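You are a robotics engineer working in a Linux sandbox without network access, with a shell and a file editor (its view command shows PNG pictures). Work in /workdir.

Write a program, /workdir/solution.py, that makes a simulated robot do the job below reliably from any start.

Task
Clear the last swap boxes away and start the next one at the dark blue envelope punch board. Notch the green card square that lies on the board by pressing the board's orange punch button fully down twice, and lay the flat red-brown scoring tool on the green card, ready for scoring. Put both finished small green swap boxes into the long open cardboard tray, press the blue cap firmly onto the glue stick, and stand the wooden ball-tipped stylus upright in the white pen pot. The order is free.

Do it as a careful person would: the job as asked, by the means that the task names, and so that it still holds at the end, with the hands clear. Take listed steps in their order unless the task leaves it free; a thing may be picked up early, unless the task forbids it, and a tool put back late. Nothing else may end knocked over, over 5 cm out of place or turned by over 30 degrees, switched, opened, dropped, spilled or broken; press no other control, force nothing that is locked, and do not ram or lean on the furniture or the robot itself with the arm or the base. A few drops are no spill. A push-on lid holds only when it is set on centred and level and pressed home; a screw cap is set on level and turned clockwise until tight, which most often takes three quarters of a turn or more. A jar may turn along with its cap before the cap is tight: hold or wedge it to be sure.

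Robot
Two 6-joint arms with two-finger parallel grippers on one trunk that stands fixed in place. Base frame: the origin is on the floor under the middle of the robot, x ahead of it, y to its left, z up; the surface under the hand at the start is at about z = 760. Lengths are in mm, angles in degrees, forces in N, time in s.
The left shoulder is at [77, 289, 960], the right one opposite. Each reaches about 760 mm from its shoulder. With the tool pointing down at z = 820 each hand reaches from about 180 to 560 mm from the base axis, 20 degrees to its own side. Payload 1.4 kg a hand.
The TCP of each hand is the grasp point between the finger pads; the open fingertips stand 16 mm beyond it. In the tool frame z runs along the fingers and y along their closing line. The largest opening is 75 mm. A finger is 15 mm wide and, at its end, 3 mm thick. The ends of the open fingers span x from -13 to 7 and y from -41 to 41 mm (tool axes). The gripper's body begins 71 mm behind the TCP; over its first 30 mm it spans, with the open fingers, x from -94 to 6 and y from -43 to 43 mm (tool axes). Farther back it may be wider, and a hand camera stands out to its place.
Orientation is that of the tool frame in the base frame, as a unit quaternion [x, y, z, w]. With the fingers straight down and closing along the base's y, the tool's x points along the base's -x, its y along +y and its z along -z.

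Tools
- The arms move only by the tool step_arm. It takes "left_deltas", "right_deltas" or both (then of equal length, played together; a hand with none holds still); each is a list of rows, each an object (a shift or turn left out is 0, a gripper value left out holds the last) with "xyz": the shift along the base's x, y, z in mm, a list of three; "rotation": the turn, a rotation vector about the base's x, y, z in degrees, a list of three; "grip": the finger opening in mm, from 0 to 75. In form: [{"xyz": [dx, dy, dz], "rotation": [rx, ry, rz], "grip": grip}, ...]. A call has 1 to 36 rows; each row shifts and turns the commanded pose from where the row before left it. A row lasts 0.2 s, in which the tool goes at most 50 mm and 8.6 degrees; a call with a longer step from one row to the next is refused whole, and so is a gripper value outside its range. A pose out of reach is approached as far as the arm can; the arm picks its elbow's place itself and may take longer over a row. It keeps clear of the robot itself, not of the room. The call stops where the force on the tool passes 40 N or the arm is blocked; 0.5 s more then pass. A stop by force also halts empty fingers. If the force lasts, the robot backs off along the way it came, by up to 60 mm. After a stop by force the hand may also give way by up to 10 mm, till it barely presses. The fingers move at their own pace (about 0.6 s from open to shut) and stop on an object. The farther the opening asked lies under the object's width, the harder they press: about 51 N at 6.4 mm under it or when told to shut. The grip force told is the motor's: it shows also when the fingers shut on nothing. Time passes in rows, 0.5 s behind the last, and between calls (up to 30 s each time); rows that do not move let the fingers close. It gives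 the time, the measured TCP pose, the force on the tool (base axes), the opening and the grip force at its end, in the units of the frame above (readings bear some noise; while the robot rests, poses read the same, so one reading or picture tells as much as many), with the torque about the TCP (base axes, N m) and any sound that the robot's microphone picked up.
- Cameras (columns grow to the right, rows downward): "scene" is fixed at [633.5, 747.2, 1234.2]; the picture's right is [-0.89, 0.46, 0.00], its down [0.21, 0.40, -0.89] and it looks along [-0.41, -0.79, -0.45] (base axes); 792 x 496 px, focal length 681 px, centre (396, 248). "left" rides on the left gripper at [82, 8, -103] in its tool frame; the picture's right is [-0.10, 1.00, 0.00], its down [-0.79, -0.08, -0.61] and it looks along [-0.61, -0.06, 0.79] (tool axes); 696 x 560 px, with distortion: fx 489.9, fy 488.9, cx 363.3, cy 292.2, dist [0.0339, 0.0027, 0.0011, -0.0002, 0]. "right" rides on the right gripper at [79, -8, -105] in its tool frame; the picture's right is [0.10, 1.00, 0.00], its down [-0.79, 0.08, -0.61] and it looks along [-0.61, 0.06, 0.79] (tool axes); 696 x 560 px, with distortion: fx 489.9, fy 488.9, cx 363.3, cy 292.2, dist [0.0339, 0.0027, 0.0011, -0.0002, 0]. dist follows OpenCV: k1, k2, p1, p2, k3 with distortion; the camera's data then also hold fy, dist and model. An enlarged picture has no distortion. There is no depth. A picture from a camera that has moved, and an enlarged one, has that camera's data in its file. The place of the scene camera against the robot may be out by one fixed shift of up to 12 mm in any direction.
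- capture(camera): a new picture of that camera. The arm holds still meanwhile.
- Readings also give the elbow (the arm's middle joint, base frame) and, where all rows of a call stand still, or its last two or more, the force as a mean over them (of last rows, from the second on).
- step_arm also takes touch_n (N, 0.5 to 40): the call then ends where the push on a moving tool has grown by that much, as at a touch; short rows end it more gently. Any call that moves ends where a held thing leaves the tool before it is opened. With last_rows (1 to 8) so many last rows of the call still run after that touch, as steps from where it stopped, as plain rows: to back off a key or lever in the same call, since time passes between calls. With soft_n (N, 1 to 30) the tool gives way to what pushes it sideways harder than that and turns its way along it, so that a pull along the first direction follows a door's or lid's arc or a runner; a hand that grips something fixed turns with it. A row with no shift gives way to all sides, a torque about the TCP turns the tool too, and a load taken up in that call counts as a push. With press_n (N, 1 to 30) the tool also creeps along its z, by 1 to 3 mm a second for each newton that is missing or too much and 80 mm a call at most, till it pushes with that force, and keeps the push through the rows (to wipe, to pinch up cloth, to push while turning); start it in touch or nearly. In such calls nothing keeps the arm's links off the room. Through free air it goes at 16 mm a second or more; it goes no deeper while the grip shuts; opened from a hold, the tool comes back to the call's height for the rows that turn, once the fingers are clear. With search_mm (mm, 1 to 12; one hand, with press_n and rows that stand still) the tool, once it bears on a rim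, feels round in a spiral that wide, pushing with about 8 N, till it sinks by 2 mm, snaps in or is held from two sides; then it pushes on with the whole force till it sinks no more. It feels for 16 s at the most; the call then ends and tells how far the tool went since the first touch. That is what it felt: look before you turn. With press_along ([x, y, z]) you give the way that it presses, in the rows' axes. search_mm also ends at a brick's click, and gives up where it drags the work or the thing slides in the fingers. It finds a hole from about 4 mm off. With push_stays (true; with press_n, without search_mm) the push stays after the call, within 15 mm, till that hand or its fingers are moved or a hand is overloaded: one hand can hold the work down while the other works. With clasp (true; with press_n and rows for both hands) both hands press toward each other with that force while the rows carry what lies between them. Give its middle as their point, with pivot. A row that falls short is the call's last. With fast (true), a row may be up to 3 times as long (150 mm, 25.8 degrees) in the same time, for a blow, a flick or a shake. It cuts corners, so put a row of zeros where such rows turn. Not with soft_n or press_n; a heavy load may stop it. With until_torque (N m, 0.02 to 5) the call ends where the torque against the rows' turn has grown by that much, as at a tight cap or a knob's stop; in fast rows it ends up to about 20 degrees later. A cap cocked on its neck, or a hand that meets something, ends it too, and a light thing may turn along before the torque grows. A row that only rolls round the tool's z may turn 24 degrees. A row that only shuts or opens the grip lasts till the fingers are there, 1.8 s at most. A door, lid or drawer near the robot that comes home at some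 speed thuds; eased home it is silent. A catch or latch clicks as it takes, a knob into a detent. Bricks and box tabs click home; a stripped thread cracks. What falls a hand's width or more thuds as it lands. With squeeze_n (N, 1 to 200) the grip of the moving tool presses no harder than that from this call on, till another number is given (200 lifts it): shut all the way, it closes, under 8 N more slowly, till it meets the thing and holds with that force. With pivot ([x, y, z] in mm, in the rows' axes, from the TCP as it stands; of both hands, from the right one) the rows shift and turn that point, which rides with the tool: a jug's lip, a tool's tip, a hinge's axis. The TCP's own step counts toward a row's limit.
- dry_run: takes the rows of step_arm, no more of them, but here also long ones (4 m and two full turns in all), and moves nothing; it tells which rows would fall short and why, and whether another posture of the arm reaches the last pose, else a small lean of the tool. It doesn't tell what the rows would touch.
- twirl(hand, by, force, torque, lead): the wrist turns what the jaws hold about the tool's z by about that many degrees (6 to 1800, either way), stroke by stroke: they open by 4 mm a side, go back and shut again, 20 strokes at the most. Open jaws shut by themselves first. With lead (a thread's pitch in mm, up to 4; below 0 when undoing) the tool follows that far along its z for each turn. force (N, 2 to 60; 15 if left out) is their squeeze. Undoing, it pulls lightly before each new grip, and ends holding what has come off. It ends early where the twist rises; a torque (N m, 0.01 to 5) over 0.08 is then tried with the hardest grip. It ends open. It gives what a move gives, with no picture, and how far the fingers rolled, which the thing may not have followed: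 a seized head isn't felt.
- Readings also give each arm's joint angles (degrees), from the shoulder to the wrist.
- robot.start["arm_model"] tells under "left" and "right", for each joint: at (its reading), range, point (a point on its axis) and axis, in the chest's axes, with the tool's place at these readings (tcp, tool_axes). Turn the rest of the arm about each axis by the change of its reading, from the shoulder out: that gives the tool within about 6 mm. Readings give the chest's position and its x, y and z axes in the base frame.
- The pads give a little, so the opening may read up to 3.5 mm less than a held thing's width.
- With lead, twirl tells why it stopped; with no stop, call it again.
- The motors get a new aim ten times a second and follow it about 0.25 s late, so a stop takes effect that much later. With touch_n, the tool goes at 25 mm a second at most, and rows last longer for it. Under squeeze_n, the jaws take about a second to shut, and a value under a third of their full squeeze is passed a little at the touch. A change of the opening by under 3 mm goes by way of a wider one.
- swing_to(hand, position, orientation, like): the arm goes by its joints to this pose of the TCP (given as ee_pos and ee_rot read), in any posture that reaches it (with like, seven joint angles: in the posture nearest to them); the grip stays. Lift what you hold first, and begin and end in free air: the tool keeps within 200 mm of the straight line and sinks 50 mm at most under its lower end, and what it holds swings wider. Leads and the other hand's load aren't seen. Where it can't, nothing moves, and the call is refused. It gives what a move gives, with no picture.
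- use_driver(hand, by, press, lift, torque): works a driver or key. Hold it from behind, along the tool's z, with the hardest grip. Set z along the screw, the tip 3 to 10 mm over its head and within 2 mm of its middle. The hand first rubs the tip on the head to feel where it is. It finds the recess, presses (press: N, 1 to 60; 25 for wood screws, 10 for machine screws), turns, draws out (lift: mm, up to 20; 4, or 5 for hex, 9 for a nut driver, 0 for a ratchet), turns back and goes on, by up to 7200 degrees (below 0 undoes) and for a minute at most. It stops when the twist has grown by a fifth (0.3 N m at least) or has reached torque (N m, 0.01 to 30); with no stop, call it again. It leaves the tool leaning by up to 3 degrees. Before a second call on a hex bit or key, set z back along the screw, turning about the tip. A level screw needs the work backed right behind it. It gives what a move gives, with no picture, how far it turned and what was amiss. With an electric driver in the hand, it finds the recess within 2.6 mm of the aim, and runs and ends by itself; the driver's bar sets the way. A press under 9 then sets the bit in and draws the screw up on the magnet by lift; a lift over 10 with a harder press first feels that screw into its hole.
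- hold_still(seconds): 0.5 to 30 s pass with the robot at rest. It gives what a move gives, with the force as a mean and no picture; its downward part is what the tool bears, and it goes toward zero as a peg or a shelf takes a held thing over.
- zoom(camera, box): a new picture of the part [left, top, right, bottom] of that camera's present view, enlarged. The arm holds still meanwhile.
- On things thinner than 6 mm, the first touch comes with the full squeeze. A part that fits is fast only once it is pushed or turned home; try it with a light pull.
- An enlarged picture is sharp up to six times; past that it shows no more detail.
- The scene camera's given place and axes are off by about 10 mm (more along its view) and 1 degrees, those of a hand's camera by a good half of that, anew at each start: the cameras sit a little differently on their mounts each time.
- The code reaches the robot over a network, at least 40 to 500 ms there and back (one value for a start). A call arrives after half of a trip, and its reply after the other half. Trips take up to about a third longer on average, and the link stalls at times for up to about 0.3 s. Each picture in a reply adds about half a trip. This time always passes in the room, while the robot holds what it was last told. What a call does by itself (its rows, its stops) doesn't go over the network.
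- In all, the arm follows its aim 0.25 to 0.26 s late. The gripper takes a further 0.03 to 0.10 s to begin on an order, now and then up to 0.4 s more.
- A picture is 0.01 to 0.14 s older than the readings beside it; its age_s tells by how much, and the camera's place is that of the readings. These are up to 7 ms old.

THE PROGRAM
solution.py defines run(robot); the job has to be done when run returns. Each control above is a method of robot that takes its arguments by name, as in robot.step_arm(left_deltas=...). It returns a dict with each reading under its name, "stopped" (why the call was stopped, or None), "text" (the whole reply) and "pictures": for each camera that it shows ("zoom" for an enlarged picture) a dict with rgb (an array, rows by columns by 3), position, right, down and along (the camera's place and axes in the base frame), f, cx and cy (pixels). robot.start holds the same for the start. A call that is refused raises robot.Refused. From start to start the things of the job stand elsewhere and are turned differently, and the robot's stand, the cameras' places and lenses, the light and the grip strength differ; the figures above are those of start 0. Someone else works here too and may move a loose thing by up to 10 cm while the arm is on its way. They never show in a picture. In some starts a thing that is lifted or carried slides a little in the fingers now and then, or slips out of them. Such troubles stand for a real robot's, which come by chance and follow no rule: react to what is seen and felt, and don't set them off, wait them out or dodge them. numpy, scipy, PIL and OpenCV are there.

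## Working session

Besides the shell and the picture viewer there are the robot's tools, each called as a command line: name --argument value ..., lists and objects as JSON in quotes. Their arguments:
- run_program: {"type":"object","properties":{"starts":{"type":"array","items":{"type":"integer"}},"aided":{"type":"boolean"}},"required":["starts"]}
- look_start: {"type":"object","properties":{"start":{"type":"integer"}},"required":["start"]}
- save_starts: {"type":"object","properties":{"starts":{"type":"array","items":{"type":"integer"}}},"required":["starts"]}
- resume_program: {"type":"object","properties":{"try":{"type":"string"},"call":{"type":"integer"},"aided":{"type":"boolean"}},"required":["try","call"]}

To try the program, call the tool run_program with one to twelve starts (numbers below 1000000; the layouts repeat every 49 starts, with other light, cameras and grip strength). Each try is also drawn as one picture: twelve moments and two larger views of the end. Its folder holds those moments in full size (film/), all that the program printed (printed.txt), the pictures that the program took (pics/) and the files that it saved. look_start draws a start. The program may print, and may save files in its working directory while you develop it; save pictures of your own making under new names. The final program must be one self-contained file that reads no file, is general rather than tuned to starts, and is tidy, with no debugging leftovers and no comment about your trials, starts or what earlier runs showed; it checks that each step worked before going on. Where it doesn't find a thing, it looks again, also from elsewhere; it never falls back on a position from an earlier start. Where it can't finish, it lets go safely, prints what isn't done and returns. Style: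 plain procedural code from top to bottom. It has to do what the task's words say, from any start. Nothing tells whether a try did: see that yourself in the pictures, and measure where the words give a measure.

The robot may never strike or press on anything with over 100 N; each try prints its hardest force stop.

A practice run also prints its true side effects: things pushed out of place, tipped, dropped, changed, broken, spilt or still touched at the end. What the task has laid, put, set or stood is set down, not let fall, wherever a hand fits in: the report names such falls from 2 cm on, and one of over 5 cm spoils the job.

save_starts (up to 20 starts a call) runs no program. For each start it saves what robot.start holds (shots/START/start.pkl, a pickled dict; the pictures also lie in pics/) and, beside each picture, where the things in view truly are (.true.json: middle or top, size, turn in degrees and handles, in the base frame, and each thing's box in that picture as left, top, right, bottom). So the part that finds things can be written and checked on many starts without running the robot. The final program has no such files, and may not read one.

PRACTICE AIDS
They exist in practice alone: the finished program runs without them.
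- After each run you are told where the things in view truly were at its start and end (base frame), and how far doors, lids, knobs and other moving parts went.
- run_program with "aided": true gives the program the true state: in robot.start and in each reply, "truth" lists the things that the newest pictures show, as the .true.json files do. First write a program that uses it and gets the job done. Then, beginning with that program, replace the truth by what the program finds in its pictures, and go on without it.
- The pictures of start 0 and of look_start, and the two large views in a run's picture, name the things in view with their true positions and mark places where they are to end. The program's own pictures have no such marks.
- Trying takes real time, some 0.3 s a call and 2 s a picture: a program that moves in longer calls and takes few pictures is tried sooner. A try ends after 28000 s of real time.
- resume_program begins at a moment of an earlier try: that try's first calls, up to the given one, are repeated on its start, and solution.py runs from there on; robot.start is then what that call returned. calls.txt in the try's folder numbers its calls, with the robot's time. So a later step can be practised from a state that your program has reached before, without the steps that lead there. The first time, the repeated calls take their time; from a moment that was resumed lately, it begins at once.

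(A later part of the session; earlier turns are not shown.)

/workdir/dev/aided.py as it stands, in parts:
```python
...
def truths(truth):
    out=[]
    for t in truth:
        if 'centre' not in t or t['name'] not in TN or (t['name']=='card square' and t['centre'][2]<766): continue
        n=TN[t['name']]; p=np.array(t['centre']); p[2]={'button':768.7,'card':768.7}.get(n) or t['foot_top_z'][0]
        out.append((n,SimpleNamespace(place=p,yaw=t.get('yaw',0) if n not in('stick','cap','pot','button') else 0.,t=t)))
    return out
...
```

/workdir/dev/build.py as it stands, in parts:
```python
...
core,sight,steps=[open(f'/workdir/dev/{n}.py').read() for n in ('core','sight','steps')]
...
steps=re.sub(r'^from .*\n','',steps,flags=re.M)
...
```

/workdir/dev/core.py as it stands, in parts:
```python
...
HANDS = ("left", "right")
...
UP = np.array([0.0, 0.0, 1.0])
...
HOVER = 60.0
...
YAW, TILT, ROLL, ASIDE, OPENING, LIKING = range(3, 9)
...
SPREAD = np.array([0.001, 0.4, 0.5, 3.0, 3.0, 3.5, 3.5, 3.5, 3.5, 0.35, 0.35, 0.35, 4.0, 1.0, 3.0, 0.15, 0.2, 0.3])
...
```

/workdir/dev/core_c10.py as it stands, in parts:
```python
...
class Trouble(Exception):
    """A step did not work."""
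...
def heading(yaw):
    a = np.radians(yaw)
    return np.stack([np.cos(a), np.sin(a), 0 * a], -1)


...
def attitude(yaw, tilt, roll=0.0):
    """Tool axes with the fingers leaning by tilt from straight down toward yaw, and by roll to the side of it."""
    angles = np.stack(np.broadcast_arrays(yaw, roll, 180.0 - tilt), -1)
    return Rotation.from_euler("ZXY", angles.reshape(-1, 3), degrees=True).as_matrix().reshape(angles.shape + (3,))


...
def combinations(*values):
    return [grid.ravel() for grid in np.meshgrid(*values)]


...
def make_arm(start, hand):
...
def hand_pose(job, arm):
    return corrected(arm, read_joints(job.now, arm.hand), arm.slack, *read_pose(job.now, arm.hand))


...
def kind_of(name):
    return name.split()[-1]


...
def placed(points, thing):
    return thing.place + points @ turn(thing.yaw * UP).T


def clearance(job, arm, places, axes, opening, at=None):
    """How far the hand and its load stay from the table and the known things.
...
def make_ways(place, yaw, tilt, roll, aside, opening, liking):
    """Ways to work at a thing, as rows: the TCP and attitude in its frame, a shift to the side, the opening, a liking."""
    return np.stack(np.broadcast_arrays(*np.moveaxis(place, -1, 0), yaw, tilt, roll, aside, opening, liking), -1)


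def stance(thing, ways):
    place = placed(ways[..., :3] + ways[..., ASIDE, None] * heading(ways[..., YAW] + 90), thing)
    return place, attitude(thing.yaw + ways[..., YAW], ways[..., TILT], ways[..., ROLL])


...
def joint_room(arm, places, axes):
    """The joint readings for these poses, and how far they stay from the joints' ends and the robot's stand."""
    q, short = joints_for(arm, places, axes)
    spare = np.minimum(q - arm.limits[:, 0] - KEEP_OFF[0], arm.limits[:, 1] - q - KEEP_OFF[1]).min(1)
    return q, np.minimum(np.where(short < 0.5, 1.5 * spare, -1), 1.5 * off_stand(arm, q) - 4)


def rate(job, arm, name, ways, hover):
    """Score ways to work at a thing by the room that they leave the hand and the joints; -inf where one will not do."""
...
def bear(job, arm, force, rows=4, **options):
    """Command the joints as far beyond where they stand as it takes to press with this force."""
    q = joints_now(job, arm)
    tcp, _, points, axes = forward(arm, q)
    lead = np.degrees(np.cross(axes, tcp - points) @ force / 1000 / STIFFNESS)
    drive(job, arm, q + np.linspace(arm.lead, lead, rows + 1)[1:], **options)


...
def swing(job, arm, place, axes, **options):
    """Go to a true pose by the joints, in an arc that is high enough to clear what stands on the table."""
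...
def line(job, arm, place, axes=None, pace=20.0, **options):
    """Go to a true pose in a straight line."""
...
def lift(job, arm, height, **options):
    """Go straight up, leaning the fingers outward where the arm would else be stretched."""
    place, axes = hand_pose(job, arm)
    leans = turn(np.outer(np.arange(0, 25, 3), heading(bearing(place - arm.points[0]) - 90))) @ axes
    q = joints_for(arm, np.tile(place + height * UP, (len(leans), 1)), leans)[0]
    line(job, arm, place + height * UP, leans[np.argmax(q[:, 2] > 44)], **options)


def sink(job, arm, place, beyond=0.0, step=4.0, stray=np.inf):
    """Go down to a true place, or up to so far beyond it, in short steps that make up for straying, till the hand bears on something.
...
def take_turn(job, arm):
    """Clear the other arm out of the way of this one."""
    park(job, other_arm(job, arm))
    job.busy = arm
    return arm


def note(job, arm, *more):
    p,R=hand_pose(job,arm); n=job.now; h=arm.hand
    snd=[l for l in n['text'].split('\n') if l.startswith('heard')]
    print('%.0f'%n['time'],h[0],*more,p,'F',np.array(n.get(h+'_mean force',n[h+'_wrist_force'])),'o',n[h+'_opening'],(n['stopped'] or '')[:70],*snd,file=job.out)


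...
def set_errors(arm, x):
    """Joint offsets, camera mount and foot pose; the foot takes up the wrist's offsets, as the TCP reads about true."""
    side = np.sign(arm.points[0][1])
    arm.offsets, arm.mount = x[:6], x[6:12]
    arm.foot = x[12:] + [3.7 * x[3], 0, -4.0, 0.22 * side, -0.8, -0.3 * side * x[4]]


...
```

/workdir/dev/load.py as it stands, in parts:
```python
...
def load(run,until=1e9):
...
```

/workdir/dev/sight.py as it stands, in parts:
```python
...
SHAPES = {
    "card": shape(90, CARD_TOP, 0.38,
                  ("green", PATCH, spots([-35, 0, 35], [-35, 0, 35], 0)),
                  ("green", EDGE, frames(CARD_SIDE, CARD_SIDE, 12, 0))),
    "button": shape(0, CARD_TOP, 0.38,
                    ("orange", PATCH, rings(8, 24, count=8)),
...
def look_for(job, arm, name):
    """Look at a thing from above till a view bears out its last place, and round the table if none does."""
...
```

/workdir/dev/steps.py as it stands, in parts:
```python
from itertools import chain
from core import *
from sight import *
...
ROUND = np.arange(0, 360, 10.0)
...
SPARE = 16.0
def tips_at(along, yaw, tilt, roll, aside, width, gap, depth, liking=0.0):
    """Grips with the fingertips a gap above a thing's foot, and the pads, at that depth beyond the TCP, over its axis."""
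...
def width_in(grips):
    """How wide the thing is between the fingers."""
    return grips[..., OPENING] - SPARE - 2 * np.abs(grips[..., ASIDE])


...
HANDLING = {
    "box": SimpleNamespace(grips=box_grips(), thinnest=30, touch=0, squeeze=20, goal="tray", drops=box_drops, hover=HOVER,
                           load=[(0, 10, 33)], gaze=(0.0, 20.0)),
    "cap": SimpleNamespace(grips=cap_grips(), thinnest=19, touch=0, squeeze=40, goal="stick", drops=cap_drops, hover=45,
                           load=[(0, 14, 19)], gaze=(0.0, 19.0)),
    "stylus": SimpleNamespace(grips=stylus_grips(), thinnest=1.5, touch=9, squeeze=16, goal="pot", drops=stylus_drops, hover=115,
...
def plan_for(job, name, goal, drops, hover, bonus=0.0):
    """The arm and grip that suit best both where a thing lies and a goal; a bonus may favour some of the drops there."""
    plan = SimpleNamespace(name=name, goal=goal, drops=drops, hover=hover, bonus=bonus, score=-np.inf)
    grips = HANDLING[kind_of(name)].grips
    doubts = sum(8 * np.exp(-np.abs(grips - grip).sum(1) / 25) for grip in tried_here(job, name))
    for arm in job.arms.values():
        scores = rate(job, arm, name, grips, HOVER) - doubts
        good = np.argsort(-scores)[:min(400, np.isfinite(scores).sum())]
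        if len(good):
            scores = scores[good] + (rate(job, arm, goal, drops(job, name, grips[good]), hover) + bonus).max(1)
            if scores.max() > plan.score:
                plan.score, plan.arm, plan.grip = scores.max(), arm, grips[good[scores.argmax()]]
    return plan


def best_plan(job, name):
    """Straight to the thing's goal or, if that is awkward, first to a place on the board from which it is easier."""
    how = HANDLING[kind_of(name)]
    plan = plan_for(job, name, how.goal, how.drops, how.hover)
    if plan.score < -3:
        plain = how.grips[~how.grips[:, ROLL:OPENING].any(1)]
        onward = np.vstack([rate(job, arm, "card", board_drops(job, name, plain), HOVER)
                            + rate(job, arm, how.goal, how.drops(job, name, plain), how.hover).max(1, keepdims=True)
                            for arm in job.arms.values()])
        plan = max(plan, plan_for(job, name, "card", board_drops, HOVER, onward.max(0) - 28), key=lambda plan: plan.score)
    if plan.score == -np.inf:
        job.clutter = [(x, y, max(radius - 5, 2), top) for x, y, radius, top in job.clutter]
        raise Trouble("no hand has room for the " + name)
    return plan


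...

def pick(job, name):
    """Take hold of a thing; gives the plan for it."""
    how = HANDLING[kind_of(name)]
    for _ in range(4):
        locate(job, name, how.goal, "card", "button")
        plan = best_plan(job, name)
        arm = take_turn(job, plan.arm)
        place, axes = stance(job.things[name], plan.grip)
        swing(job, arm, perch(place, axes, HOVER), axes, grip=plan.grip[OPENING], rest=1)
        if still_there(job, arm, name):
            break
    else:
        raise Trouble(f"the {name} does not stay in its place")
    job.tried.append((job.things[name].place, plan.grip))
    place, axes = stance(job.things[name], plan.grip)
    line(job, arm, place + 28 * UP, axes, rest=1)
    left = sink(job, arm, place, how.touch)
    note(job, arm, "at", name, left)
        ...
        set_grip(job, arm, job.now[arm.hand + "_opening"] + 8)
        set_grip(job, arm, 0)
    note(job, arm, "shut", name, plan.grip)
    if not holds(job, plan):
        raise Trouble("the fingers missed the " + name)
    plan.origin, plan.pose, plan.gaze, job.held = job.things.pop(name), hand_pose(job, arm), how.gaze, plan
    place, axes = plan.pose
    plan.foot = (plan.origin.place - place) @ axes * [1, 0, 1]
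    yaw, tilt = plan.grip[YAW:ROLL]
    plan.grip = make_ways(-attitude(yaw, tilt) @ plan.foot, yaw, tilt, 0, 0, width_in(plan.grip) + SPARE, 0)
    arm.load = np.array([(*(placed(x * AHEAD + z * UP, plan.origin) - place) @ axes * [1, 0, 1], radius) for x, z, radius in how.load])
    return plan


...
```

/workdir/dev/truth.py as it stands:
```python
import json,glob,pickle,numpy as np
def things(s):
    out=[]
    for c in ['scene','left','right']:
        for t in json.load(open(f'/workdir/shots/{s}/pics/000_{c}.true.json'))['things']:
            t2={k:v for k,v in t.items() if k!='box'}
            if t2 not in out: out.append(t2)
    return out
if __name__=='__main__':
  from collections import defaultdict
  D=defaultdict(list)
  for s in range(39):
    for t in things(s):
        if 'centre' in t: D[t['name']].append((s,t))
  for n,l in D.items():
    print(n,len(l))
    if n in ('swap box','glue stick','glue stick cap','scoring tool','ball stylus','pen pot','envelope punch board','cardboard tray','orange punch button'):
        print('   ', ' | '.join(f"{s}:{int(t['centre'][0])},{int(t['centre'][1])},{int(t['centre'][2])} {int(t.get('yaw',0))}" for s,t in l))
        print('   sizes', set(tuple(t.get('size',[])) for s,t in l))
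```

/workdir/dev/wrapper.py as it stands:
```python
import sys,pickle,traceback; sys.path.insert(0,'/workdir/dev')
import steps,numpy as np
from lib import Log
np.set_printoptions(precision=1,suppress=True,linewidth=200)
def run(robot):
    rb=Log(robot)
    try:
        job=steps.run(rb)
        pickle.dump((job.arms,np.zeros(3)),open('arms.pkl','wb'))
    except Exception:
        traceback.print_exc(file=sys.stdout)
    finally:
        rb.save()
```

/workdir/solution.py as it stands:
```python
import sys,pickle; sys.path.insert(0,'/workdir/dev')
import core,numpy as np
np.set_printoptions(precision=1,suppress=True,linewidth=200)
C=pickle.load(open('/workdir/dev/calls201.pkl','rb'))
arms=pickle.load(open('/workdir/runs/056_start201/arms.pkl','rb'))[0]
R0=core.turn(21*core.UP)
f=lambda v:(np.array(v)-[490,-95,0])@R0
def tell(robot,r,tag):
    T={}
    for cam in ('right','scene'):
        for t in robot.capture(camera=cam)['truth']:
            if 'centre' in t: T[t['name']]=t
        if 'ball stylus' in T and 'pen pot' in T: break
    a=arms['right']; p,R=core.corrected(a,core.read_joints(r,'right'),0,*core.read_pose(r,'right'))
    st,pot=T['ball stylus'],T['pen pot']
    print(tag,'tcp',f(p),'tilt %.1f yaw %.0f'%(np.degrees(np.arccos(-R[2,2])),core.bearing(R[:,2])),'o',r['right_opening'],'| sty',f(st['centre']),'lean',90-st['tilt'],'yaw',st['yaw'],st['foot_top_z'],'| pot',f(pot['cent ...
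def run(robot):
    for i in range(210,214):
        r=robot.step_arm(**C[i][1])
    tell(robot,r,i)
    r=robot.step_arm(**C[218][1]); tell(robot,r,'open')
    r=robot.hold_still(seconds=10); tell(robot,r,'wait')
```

```bash
cd /workdir; python - <<'E'
p='dev/steps.py'; s=open(p).read()
s=s.replace("from itertools import chain\n","from itertools import chain, product\n")
old=s[s.index("    if plan.score == -np.inf:\n        job.clutter"):s.index("    return plan\n\n\ndef best_way")]
s=s.replace(old,"")
s=s.replace('''def pick(job, name):
''','''def push_aside(job, name):
    """With the shut fingers, push a thing that no hand has room to take toward a side where there is more."""
    thing, grips, options = job.things[name], HANDLING[kind_of(name)].grips, []
    for side, arm in product((-90, 90), job.arms.values()):
        ways = tips_at(*combinations(0, ROUND[::3], np.arange(-30, 46, 15.0), np.arange(-35, 36, 7.0)), 0, -SPARE, 0, 16)
        ways[:, :3] -= (width_in(grips).min() / 2 + 11) * heading(side)
        scores = rate(job, arm, name, ways, HOVER)
        moved = job.things[name] = SimpleNamespace(place=placed(40 * heading(side), thing), yaw=thing.yaw)
        scores += rate(job, arm, name, ways, HOVER) + max(rate(job, one, name, grips, HOVER).max() for one in job.arms.values())
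        job.things[name] = thing
        options.append((scores.max(), arm, ways[scores.argmax()], moved))
    score, arm, way, moved = max(options, key=lambda option: option[0])
    if score == -np.inf:
        job.clutter = [(x, y, max(radius - 5, 2), top) for x, y, radius, top in job.clutter]
        raise Trouble("no hand has room for the " + name)
    place, axes = stance(thing, way)
    swing(job, take_turn(job, arm), place + HOVER * UP, axes, grip=0, rest=1)
    line(job, arm, place + 24 * UP, axes, rest=1)
    left = sink(job, arm, place, 6)
    note(job, arm, "push aside", name, way, score, left)
    bear(job, arm, -UP, rows=2)
    line(job, arm, hand_pose(job, arm)[0] + moved.place - thing.place, pace=6)
    note(job, arm, "pushed")
    job.things[name] = moved
    lift(job, arm, 50)
    look_for(job, arm, name)


def pick(job, name):
''')
s=s.replace('''        plan = best_plan(job, name)
        arm = take_turn''','''        plan = best_plan(job, name)
        if plan.score == -np.inf:
            push_aside(job, name)
            continue
        arm = take_turn''')
s=s.replace("    yaw, tilt = plan.grip[YAW:ROLL]\n","    yaw, tilt = plan.grip[YAW], np.degrees(np.arctan2(-axes[2, 0], -axes[2, 2]))\n")
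open(p,'w').write(s)
E
cat dev/head.txt; cat dev/build.py; cat > dev/t_room.py <<'E'
"""how often no plan exists, and whether pushing helps: t_room.py seed names [mover]"""
import os,sys,pickle,time; sys.path.insert(0,'/workdir/dev')
import steps
from steps import *
from truth import things
from aided import truths
np.set_printoptions(precision=0,suppress=True,linewidth=200)
class Go(Exception): pass
def stop(job,arm): raise Go(arm.hand)
steps.take_turn=stop
rng=np.random.default_rng(int(sys.argv[1]))
for s in map(int,sys.argv[3:]) if sys.argv[3:] else range(39):
    st=pickle.load(open(f'/workdir/shots/{s}/start.pkl','rb')); job=SimpleNamespace(arms={h:make_arm(st,h) for h in HANDS},things={},clutter=[],tried=[])
    for n,t in sorted(truths(things(s)),key=lambda x:-x[1].place[1]): job.things[('second box' if 'first box' in job.things else 'first box') if n=='box' else n]=t
    c=job.things['card'].place
    job.clutter=[(c[0]+218+dx,c[1]-325+dy+o,16,824) for dx in range(-72,60,16) for dy in (-36,-18,0,18,36) for o in (0,-109,-226)]
    for a in job.arms.values(): set_errors(a,rng.normal(size=18)*SPREAD)
    for n in sys.argv[2].split(','):
        if n not in job.things: continue
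        if n=='tool': job.things['stylus']=job.things['pot']
        job.things[n].place=job.things[n].place+[float(os.environ.get('DX',0)),0,0]
        g=HANDLING[kind_of(n)].grips; best=max(rate(job,a,n,g,HOVER).max() for a in job.arms.values())
        if best<-5:
            t0=time.time()
            try: push_aside(job,n)
            except Go as e: r='push '+str(e)
            except Trouble: r='NO PUSH'
            print(s,n,job.things[n].place,job.things[n].yaw,'%.0f'%best,r,'%.0fs'%(time.time()-t0),flush=True)
E
(DX=-3 timeout 500 python dev/t_room.py 1 stylus,tool > /tmp/r1.txt 2>&1 &); DX=-10 timeout 500 python dev/t_room.py 2 stylus,tool; sleep 5; echo; cat /tmp/r1.txt
```

```text
"""Swap-box craft table: notch the card, lay out the scoring tool, and clear boxes, glue stick and stylus away.

The arms' readings are first calibrated on the green card. The hand cameras then survey the table, and each chore is
planned, done and looked at again; what has not worked is tried anew.
"""
"""Concatenate core, sight and steps into one tidy file: python dev/build.py OUT"""
import re,sys
core,sight,steps=[open(f'/workdir/dev/{n}.py').read() for n in ('core','sight','steps')]
head=open('/workdir/dev/head.txt').read()
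core=core.replace('from types import SimpleNamespace','from itertools import chain\nfrom types import SimpleNamespace')
core=re.sub(r'def note\(job, arm, \*more\):\n(    .*\n)+\n\n','',core)
sight=sight.replace('from core import *\n','')
steps=re.sub(r'^from .*\n','',steps,flags=re.M)
text=head+core.rstrip()+'\n\n\n'+sight.strip()+'\n\n\n'+steps.strip()+'\n'
text=''.join(l for l in text.splitlines(True) if not re.match(r"\s*(note\(|print\('cal'|job\.out =|return job$)",l))
assert 'note(' not in text and 'job.out' not in text
compile(text,'solution.py','exec')
open(sys.argv[1],'w').write(text)
print(len(text.splitlines()),'lines')
9 stylus [ 464. -328.  760.] 95.0 -inf NO PUSH 1s
33 stylus [ 425. -223.  760.] -7.0 -6 push right 1s
34 tool [ 203. -185.  760.] -96.0 -inf NO PUSH 1s

3 tool [ 215. -155.  760.] 96.0 -7 push right 2s
9 stylus [ 471. -328.  760.] 95.0 -inf NO PUSH 1s
33 stylus [ 432. -223.  760.] -7.0 -8 push right 1s
34 tool [ 210. -185.  760.] -96.0 -8 push right 1s
```

```bash
cd /workdir; cat > dev/t_push.py <<'E'
import os,sys,pickle,time; sys.path.insert(0,'/workdir/dev')
from steps import *
from truth import things
from aided import truths
np.set_printoptions(precision=0,suppress=True,linewidth=200)
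s=34; job=SimpleNamespace(arms=pickle.load(open('runs/056_start230/arms.pkl','rb'))[0],things={},clutter=[],tried=[])
for n,t in sorted(truths(things(s)),key=lambda x:-x[1].place[1]): job.things[('second box' if 'first box' in job.things else 'first box') if n=='box' else n]=t
job.things['stylus']=job.things['pot']
for x in (210,205,200,195):
  job.things['tool'].place[0]=x
  ways = tips_at(*combinations([-30,0,30], ROUND[::1], np.arange(-45, 46, 15.0), np.arange(-45, 46, 9.0)), 0, -SPARE, 0, 16)
  ways[:, :3] -= 19 * heading(90)
  for arm in job.arms.values():
    sc=rate(job,arm,'tool',ways,HOVER); pl,ax=stance(job.things['tool'],ways); q,sp=joint_room(arm,pl,ax); cl=clearance(job,arm,pl,ax,0,'tool'); m=np.minimum(sp,cl); i=m.argmax()
    print(x,arm.hand,np.isfinite(sc).sum(),ways[sc.argmax()][[0,3,4,5]],'%.0f'%sc.max(),'| at place',(m>1).sum(),ways[i][[0,3,4,5]],'%.0f %.0f'%(sp[i],cl[i]),q[i], 'grips',np.isfinite(rate(job,arm,'tool',HANDLING['tool'].grips,HOVER)).sum())
print(arm.limits.T)
E
python dev/t_push.py; cat dev/t_dry2.py | head -30
```

```text
210 left 121 [-30.  90.   0.   0.] 5 | at place 134 [-40. 100. -15. -36.] 22 29 [ 59.  43. 106.   2.  61.  67.] grips 0
210 right 183 [ 30. 100. -15.   0.] 7 | at place 188 [-39.  90. -15. -36.] 17 15 [ 47.  43. 110.  62.  97.  58.] grips 0
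205 left 86 [-31. 110. -15.   0.] 3 | at place 94 [-41.  90. -15. -45.] 20 20 [ 57.  46. 106.  -2.  51.  57.] grips 0
205 right 115 [-30.  90. -15.   0.] 7 | at place 119 [ 37.  90. -30.  27.] 14 15 [  3.  32. 137.  37.  61.  -8.] grips 0
200 left 52 [-30. 100. -15.   0.] 1 | at place 58 [-41.  90. -15. -45.] 13 20 [ 58.  46. 107.  -3.  51.  58.] grips 0
200 right 54 [-30.  90. -15.   0.] 2 | at place 56 [-40. 100. -30. -36.] 8 9 [ 46.  50. 104.  68.  92.  50.] grips 0
195 left 23 [-32. 110. -30.   0.] -3 | at place 23 [-38. 100. -30. -27.] 11 11 [58. 54. 84. 31. 51. 59.] grips 0
195 right 15 [-33. 100. -30.  -9.] -5 | at place 16 [-39.  90. -30. -36.] 5 6 [ 42.  49. 107.  66.  87.  55.] grips 0
[[-148.  -88.    2.  -88.    2. -118.]
 [ 173.  118.  175.   88.  178.  118.]]
import sys,pickle,re; sys.path.insert(0,'/workdir/dev')
from core import *
np.set_printoptions(precision=0,suppress=True,linewidth=200)
R=pickle.load(open('runs/022_start34/dry.pkl','rb')); D=[]
for y,z,yaw,tilt,t in R:
    m=re.search(r'\(row (\d+): (.*?); short by ([\d.]+)',t)
    if m and int(m[1])>4 and 'body' in m[2] and (y==-130): D.append((330-8*(int(m[1])-4)+float(m[3]),y,z,yaw,tilt))
D=np.array(D); A=attitude(D[:,3],D[:,4])
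def balls(p): return np.array([(p[0],p[1],p[2],p[3]),(p[0],-p[1],p[2],p[3]),(p[4],p[5],p[6],p[7]),(p[4],-p[5],p[6],p[7]),(p[8],0,p[9],p[10]),(-3,40,p[11],p[12]),(-3,-40,p[11],p[12]),(-44,0,p[13],p[14])])
def f(p):
    B=balls(p); M=D[:,None,:3]+np.einsum('nij,bj->nbi',A,B[:,:3])
    return (np.linalg.norm(np.maximum(np.abs(M)-[p[15],410,p[16]],0),axis=-1)-B[:,3]).min(1)
p0=np.array([-85,45,-70,30,0,45,-70,35,88,-114,35,0,30,-135,60,140,855.])
r=least_squares(lambda p:np.r_[f(p),0.1*(p-p0)],p0); print(balls(r.x),r.x[15:]); print(f(r.x))
```

```bash
cd /workdir; python - <<'E'
p='dev/steps.py'; s=open(p).read()
old=s[s.index("    for side, arm in product((-90, 90)"):s.index("        scores = rate(job, arm, name, ways, HOVER)\n        moved")]
new='''    pushes = tips_at(*combinations([-20, 0, 20], ROUND, np.arange(-30, 46, 15.0), [-30, -15, 0, 15, 30]), 0, -SPARE, 0, 16)
    for side, arm in product((-90, 90), job.arms.values()):
        ways = pushes - np.r_[(width_in(grips).min() / 2 + 11) * heading(side), np.zeros(6)]
'''
s=s.replace(old,new).replace("placed(40 * heading(side), thing)","placed(30 * heading(side), thing)")
open(p,'w').write(s)
p='dev/build.py'; s=open(p).read(); open(p,'w').write(s.replace("import chain\\n","import chain, product\\n"))
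E
for dx in -3 -8 -13 -18; do DX=$dx python dev/t_room.py 3 tool 34 34 3 31; done; cp dev/wrapper.py solution.py
```

```text
34 tool [ 210. -185.  760.] -96.0 -11 push right 3s
34 tool [ 205. -185.  760.] -96.0 -inf push right 3s
34 tool [ 200. -185.  760.] -96.0 -inf push left 3s
34 tool [ 195. -185.  760.] -96.0 -inf push left 3s
34 tool [ 195. -185.  760.] -96.0 -11 push left 3s
3 tool [ 200. -155.  760.] 96.0 -7 push right 4s
```

```bash
cd /workdir; python - <<'E'
p='dev/steps.py'; s=open(p).read()
s=s.replace('''    pushes = tips_at(*combinations([-20, 0, 20], ROUND,''','''    along = SHAPES[kind_of(name)].radius * np.array([-0.35, 0, 0.35])
    pushes = tips_at(*combinations(along, ROUND,''')
open(p,'w').write(s)
E
cp dev/x_sty.py solution.py
```

```text
(no output)
```

run_program --starts '[28,54,6,199]' --aided true

```text
start 28: the program ran to its end; ended at 221 s after 141 calls; force stops 0; side effects: none; picture: runs/059_start28/film.png
truly, at the start (base frame, mm): orange punch button middle [399.0, 50.0, 787.0], slid to -0.0 (shut 0.0, open 8.0); swap box middle [549.0, 215.0, 773.0], turned -90.0 degrees; swap box middle [549.0, 125.0, 773.0], turned -90.0 degrees; glue stick middle [549.0, 15.0, 804.0], turned -90.0 degrees; scoring tool middle [261.0, -217.0, 763.0], turned 98.0 degrees; card square middle [335.0, 50.0, 768.0]; ball stylus middle [381.0, -272.0, 764.0], turned -43.0 degrees; pen pot top [339.0, -178.0, 764.0], turned -180.0 degrees; pen pot middle [339.0, -178.0, 809.0], turned -180.0 degrees; envelope punch board middle [341.0, 49.0, 771.0], turned -90.0 degrees; glue stick cap middle [550.0, -70.0, 778.0], turned -90.0 degrees; circle punch lever middle [547.0, -276.0, 802.0], turned to -0.0 degrees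 (shut 0.0, open 7.0); cardboard tray middle [304.0, 402.0, 774.0], turned -20.0 degrees; circle punch middle [553.0, -275.0, 775.0], turned -86.0 degrees; heart punch lever middle [554.0, -385.0, 803.0], turned to -0.0 degrees (shut 0.0, open 7.0); card square middle [554.0, 386.0, 763.0]
truly, at the end (base frame, mm): orange punch button middle [399.0, 50.0, 787.0], slid to -0.0 (shut 0.0, open 8.0); swap box middle [549.0, 215.0, 773.0], turned -90.0 degrees; cardboard tray top [304.0, 402.0, 764.0], turned -20.0 degrees; swap box middle [549.0, 125.0, 773.0], turned -90.0 degrees; glue stick middle [549.0, 15.0, 804.0], turned -90.0 degrees; scoring tool middle [261.0, -217.0, 763.0], turned 98.0 degrees; card square middle [335.0, 50.0, 768.0]; ball stylus middle [355.0, -205.0, 817.0], turned 137.0 degrees; pen pot top [341.0, -184.0, 764.0], turned 177.0 degrees; cardboard tray middle [304.0, 402.0, 774.0], turned -20.0 degrees; kitchen scale tare button middle [518.0, 629.0, 779.0], slid to -0.0 (shut 0.0, open 2.0); pen pot middle [341.0, -184.0, 809.0], turned 177.0 degrees; flower embosser lever middle [563.0, -501.0, 808.0], turned to -0.0 degrees (shut 0.0, open 7.0); chipboard tag middle [525.0, -630.0, 761.0], turned -87.0 degrees; heart punch lever middle [554.0, -385.0, 803.0], turned to -0.0 degrees (shut 0.0, open 7.0); flower embosser middle [563.0, -501.0, 775.0], turned -88.0 degrees
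truly, parts that move: orange punch button slides from 0 (shut) to 8 (open) mm: -0 at the start, -0 to -0 on the way, -0 at the end; circle punch lever turns from 0 (shut) to 7 (open) degrees: -0 at the start, -0 to -0 on the way, -0 at the end; heart punch lever turns from 0 (shut) to 7 (open) degrees: -0 at the start, -0 to -0 on the way, -0 at the end; flower embosser lever turns from 0 (shut) to 7 (open) degrees: -0 at the start, -0 to -0 on the way, -0 at the end; kitchen scale tare button slides from 0 (shut) to 2 (open) mm: -0 at the start, -0 to -0 on the way, -0 at the end; green ink pad lid turns from 0 (shut) to 180 (open) degrees: -0 at the start, -0 to -0 on the way, -0 at the end
cal [337.   49.4  -0.  104. ] 0.52 [0.7 0.7 0.8] [9, 9]
cal [337.1  49.4  -0.  104. ] 0.53 [0.7 0.7 0.8] [9, 9]

start 54: the program ran to its end; ended at 150 s after 104 calls; force stops 0; side effects: none; picture: runs/059_start54/film.png
truly, at the start (base frame, mm): orange punch button middle [449.0, 100.0, 787.0], slid to -0.0 (shut 0.0, open 8.0); swap box middle [599.0, 265.0, 773.0], turned -90.0 degrees; cardboard tray top [398.0, 390.0, 764.0], turned -128.0 degrees; swap box middle [599.0, 175.0, 773.0], turned -90.0 degrees; glue stick middle [599.0, 65.0, 804.0], turned -90.0 degrees; scoring tool middle [283.0, -154.0, 763.0], turned -135.0 degrees; card square middle [385.0, 100.0, 768.0]; ball stylus middle [391.0, -316.0, 764.0], turned 144.0 degrees; pen pot top [490.0, -95.0, 764.0], turned -90.0 degrees; cardboard tray middle [398.0, 390.0, 774.0], turned -128.0 degrees; envelope punch board middle [391.0, 99.0, 771.0], turned -90.0 degrees; pen pot middle [490.0, -95.0, 809.0], turned -90.0 degrees; card square middle [604.0, 436.0, 763.0];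 glue stick cap middle [600.0, -20.0, 778.0], turned -90.0 degrees; craft mat middle [681.0, 415.0, 761.0], turned -86.0 degrees; circle punch lever middle [597.0, -226.0, 802.0], turned to -0.0 degrees (shut 0.0, open 7.0)
truly, at the end (base frame, mm): orange punch button middle [449.0, 100.0, 787.0], slid to -0.0 (shut 0.0, open 8.0); swap box middle [599.0, 265.0, 773.0], turned -90.0 degrees; cardboard tray top [398.0, 390.0, 764.0], turned -128.0 degrees; swap box middle [599.0, 175.0, 773.0], turned -90.0 degrees; glue stick middle [599.0, 65.0, 804.0], turned -90.0 degrees; scoring tool middle [283.0, -154.0, 763.0], turned -135.0 degrees; card square middle [385.0, 100.0, 768.0]; ball stylus middle [511.0, -84.0, 816.0], turned -149.0 degrees; pen pot top [492.0, -94.0, 764.0], turned -90.0 degrees; pen pot middle [492.0, -94.0, 809.0], turned -90.0 degrees; circle punch lever middle [597.0, -226.0, 802.0], turned to -0.0 degrees (shut 0.0, open 7.0); glue stick cap middle [600.0, -20.0, 778.0], turned -90.0 degrees; cardboard tray middle [398.0, 390.0, 774.0], turned -128.0 degrees; circle punch middle [603.0, -225.0, 775.0], turned -86.0 degrees; envelope punch board middle [391.0, 99.0, 771.0], turned -90.0 degrees; heart punch lever middle [604.0, -335.0, 803.0], turned to -0.0 degrees (shut 0.0, open 7.0)
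truly, parts that move: orange punch button slides from 0 (shut) to 8 (open) mm: -0 at the start, -0 to -0 on the way, -0 at the end; circle punch lever turns from 0 (shut) to 7 (open) degrees: -0 at the start, -0 to -0 on the way, -0 at the end; heart punch lever turns from 0 (shut) to 7 (open) degrees: -0 at the start, -0 to -0 on the way, -0 at the end; flower embosser lever turns from 0 (shut) to 7 (open) degrees: -0 at the start, -0 to -0 on the way, -0 at the end
cal [386.4  96.9   0.  104.2] 0.47 [0.7 0.7 1.7] [9, 9]
cal [386.5  96.9  -0.  104.2] 0.46 [0.7 0.7 1.7] [9, 9]

start 6: the program ran to its end; ended at 190 s after 106 calls; force stops 0; side effects: none; picture: runs/059_start6/film.png
truly, at the start (base frame, mm): orange punch button middle [449.0, 50.0, 787.0], slid to -0.0 (shut 0.0, open 8.0); swap box middle [599.0, 215.0, 773.0], turned -90.0 degrees; cardboard tray top [309.0, 314.0, 764.0], turned -95.0 degrees; swap box middle [599.0, 125.0, 773.0], turned -90.0 degrees; glue stick middle [599.0, 15.0, 804.0], turned -90.0 degrees; scoring tool middle [336.0, -235.0, 763.0], turned 160.0 degrees; card square middle [385.0, 50.0, 768.0]; ball stylus middle [475.0, -377.0, 764.0], turned -94.0 degrees; pen pot top [490.0, -145.0, 764.0], turned -90.0 degrees; cardboard tray middle [309.0, 314.0, 774.0], turned -95.0 degrees; pen pot middle [490.0, -145.0, 809.0], turned -90.0 degrees; envelope punch board middle [391.0, 49.0, 771.0], turned -90.0 degrees; card square middle [604.0, 386.0, 763.0]; circle punch lever middle [597.0, -276.0, 802.0], turned to -0.0 degrees (shut 0.0, open 7.0); glue stick cap middle [600.0, -70.0, 778.0], turned -90.0 degrees; kitchen scale middle [650.0, 690.0, 769.0], turned -86.0 degrees
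truly, at the end (base frame, mm): orange punch button middle [449.0, 50.0, 787.0], slid to -0.0 (shut 0.0, open 8.0); swap box middle [599.0, 215.0, 773.0], turned -90.0 degrees; cardboard tray top [309.0, 314.0, 764.0], turned -95.0 degrees; swap box middle [599.0, 125.0, 773.0], turned -90.0 degrees; glue stick middle [599.0, 15.0, 804.0], turned -90.0 degrees; scoring tool middle [336.0, -235.0, 763.0], turned 160.0 degrees; card square middle [385.0, 50.0, 768.0]; ball stylus middle [515.0, -134.0, 817.0], turned -167.0 degrees; pen pot top [494.0, -144.0, 764.0], turned -90.0 degrees; pen pot middle [494.0, -144.0, 809.0], turned -90.0 degrees; circle punch lever middle [597.0, -276.0, 802.0], turned to -0.0 degrees (shut 0.0, open 7.0); cardboard tray middle [309.0, 314.0, 774.0], turned -95.0 degrees; glue stick cap middle [600.0, -70.0, 778.0], turned -90.0 degrees; circle punch middle [603.0, -275.0, 775.0], turned -86.0 degrees; envelope punch board middle [391.0, 49.0, 771.0], turned -90.0 degrees; heart punch lever middle [604.0, -385.0, 803.0], turned to -0.0 degrees (shut 0.0, open 7.0)
truly, parts that move: orange punch button slides from 0 (shut) to 8 (open) mm: -0 at the start, -0 to -0 on the way, -0 at the end; circle punch lever turns from 0 (shut) to 7 (open) degrees: -0 at the start, -0 to -0 on the way, -0 at the end; heart punch lever turns from 0 (shut) to 7 (open) degrees: -0 at the start, -0 to -0 on the way, -0 at the end; flower embosser lever turns from 0 (shut) to 7 (open) degrees: -0 at the start, -0 to -0 on the way, -0 at the end; kitchen scale tare button slides from 0 (shut) to 2 (open) mm: -0 at the start, -0 to -0 on the way, -0 at the end
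cal [385.3  50.    0.  104.5] 0.49 [0.6 0.6 0.7] [9, 9]
cal [385.4  50.    0.  104.5] 0.5 [0.6 0.6 0.7] [9, 9]

start 199: the program ran to its end; ended at 160 s after 109 calls; force stops 0; side effects: none; picture: runs/059_start199/film.png
truly, at the start (base frame, mm): orange punch button middle [399.0, 50.0, 787.0], slid to -0.0 (shut 0.0, open 8.0); swap box middle [549.0, 215.0, 773.0], turned -90.0 degrees; cardboard tray top [354.0, 415.0, 764.0], turned -91.0 degrees; swap box middle [549.0, 125.0, 773.0], turned -90.0 degrees; glue stick middle [549.0, 15.0, 804.0], turned -90.0 degrees; scoring tool middle [218.0, -155.0, 763.0], turned 96.0 degrees; card square middle [335.0, 50.0, 768.0]; ball stylus middle [323.0, -248.0, 764.0], turned 175.0 degrees; pen pot top [416.0, -164.0, 764.0], turned 112.0 degrees; pen pot middle [416.0, -164.0, 809.0], turned 112.0 degrees; envelope punch board middle [341.0, 49.0, 771.0], turned -90.0 degrees; glue stick cap middle [550.0, -70.0, 778.0], turned -90.0 degrees; circle punch lever middle [547.0, -276.0, 802.0], turned to -0.0 degrees (shut 0.0, open 7.0); cardboard tray middle [354.0, 415.0, 774.0], turned -91.0 degrees; circle punch middle [553.0, -275.0, 775.0], turned -86.0 degrees; heart punch lever middle [554.0, -385.0, 803.0], turned to -0.0 degrees (shut 0.0, open 7.0)
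truly, at the end (base frame, mm): orange punch button middle [399.0, 50.0, 787.0], slid to -0.0 (shut 0.0, open 8.0); swap box middle [549.0, 215.0, 773.0], turned -90.0 degrees; cardboard tray top [354.0, 415.0, 764.0], turned -91.0 degrees; swap box middle [549.0, 125.0, 773.0], turned -90.0 degrees; glue stick middle [549.0, 15.0, 804.0], turned -90.0 degrees; scoring tool middle [218.0, -155.0, 763.0], turned 96.0 degrees; card square middle [335.0, 50.0, 768.0]; ball stylus middle [437.0, -154.0, 816.0], turned -161.0 degrees; pen pot top [419.0, -163.0, 764.0], turned 113.0 degrees; pen pot middle [419.0, -163.0, 809.0], turned 113.0 degrees; cardboard tray middle [354.0, 415.0, 774.0], turned -91.0 degrees; circle punch lever middle [547.0, -276.0, 802.0], turned to -0.0 degrees (shut 0.0, open 7.0); circle punch middle [553.0, -275.0, 775.0], turned -86.0 degrees; glue stick cap middle [550.0, -70.0, 778.0], turned -90.0 degrees; heart punch lever middle [554.0, -385.0, 803.0], turned to -0.0 degrees (shut 0.0, open 7.0); envelope punch board middle [341.0, 49.0, 771.0], turned -90.0 degrees
truly, parts that move: orange punch button slides from 0 (shut) to 8 (open) mm: -0 at the start, -0 to -0 on the way, -0 at the end; circle punch lever turns from 0 (shut) to 7 (open) degrees: -0 at the start, -0 to -0 on the way, -0 at the end; heart punch lever turns from 0 (shut) to 7 (open) degrees: -0 at the start, -0 to -0 on the way, -0 at the end; flower embosser lever turns from 0 (shut) to 7 (open) degrees: -0 at the start, -0 to -0 on the way, -0 at the end; kitchen scale tare button slides from 0 (shut) to 2 (open) mm: -0 at the start, -0 to -0 on the way, -0 at the end; green ink pad lid turns from 0 (shut) to 180 (open) degrees: -0 at the start, -0 to -0 on the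 way, -0 at the end
cal [337.9  50.   -0.1 104.3] 0.55 [1.  1.1 1.4] [9, 9]
cal [338.1  50.   -0.1 104.3] 0.54 [1.  1.1 1.4] [9, 9]
```

```bash
cd /workdir; for d in runs/059_*; do echo $d; grep "shut stylus" $d/out.txt | tail -1 | cut -c1-100; grep "^X" $d/out.txt | sed -n '2p' | cut -c1-170;  grep "^X" $d/out.txt | tail -4 | head -2| cut -c1-170; done
```

```text
runs/059_start199
138 r shut stylus [-35.5   1.4  19.7 180.  -18.    7.    0.   23.   -0. ] [ 364.1 -255.   779.6] F [
X r tcp [ 17.  -2. 868.] tilt 60.4 o 6.9 Fz 2.2 | sty [ 19.3   0.5 828. ] lean 16 yaw -4 774.0 | pot [  0.   0. 809.] 0
X r tcp [ 20.7  -2.5 856.1] tilt 61.9 o 6.9 Fz -0.4 | sty [ 22.5   0.4 816. ] lean 17 yaw -3 763.0 | pot [  2.2   0.3 809. ] 0
X r tcp [ 20.8  -1.8 856.1] tilt 62.0 o 18.7 Fz 0.3 | sty [ 23.1   2.3 816. ] lean 17 yaw -1 763.0 | pot [  3.2  -0.1 809. ] 0
runs/059_start28
190 l shut stylus [-34.3   0.   18.1 180.  -12.    0.    0.   23.   -0. ] [299.2 -80.6 785.5] F [ 0.
X l tcp [ 20.2   1.1 872.4] tilt 66.0 o 7.3 Fz 2.6 | sty [ 26.9  -1.7 839. ] lean 11 yaw 7 785.0 | pot [  0.   0. 809.] 0
X l tcp [ 21.5   1.  850.7] tilt 67.3 o 7.3 Fz 1.1 | sty [ 29.1  -2.1 817. ] lean 10 yaw 8 763.0 | pot [  5.    0.2 809. ] 0
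X l tcp [ 21.6   1.4 850.8] tilt 67.3 o 19.2 Fz 0.7 | sty [ 31.3  -2.4 817. ] lean 11 yaw 12 763.0 | pot [  6.1  -1.8 809. ] 0
runs/059_start54
127 r shut stylus [-34.3   0.   18.1 180.  -12.    0.    0.   23.   -0. ] [ 422.2 -342.6  780.3] F [
X r tcp [ 12.9  -3.8 868.4] tilt 63.6 o 6.6 Fz 2.2 | sty [ 17.1   0.2 831. ] lean 13 yaw 3 777.0 | pot [  0.   0. 809.] 0
X r tcp [ 14.9  -3.7 855.1] tilt 64.8 o 6.6 Fz -1.0 | sty [ 19.3   0.4 817. ] lean 12 yaw 2 763.0 | pot [  2.2   0.3 809. ] 0
X r tcp [ 14.8  -3.7 854.9] tilt 64.8 o 18.9 Fz 0.7 | sty [ 23.5   3.2 816. ] lean 16 yaw 11 762.0 | pot [  2.2   0.3 809. ] 0
runs/059_start6
160 r shut stylus [-35.5   0.   18.6 180.  -18.    0.    0.   23.   -0. ] [ 483.8 -347.2  780.2] F [
X r tcp [ 12.9  -0.4 868.9] tilt 59.3 o 7.3 Fz 2.1 | sty [ 18.7   1.6 834. ] lean 12 yaw -9 780.0 | pot [  0.   0. 809.] 0
X r tcp [ 16.9  -0.4 853.1] tilt 61.1 o 7.3 Fz 0.6 | sty [ 23.2   2.1 817. ] lean 10 yaw -8 763.0 | pot [  4.1  -0.4 809. ] 0
X r tcp [ 16.8  -0.2 853. ] tilt 60.9 o 19.1 Fz 0.4 | sty [ 27.3   1.7 817. ] lean 14 yaw -7 763.0 | pot [  4.1  -0.4 809. ] 0
```

```bash
cd /workdir; python - <<'E'
p='dev/steps.py'; s=open(p).read()
s=s.replace('''    plan.grip = make_ways(-attitude(yaw, tilt) @ plan.foot, yaw, tilt, 0, 0, width_in(plan.grip) + SPARE, 0)
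''','''    tipped_up = 3.5 if plan.goal == "pot" and plan.grip[ROLL] else 0.0
    plan.grip = make_ways(-attitude(yaw, tilt) @ plan.foot, yaw, tilt + tipped_up, 0, 0, width_in(plan.grip) + SPARE, 0)
''')
open(p,'w').write(s)
E
cp dev/wrapper.py solution.py; rm -f runs/05[1-5]_*/log.pkl
```

```text
(no output)
```

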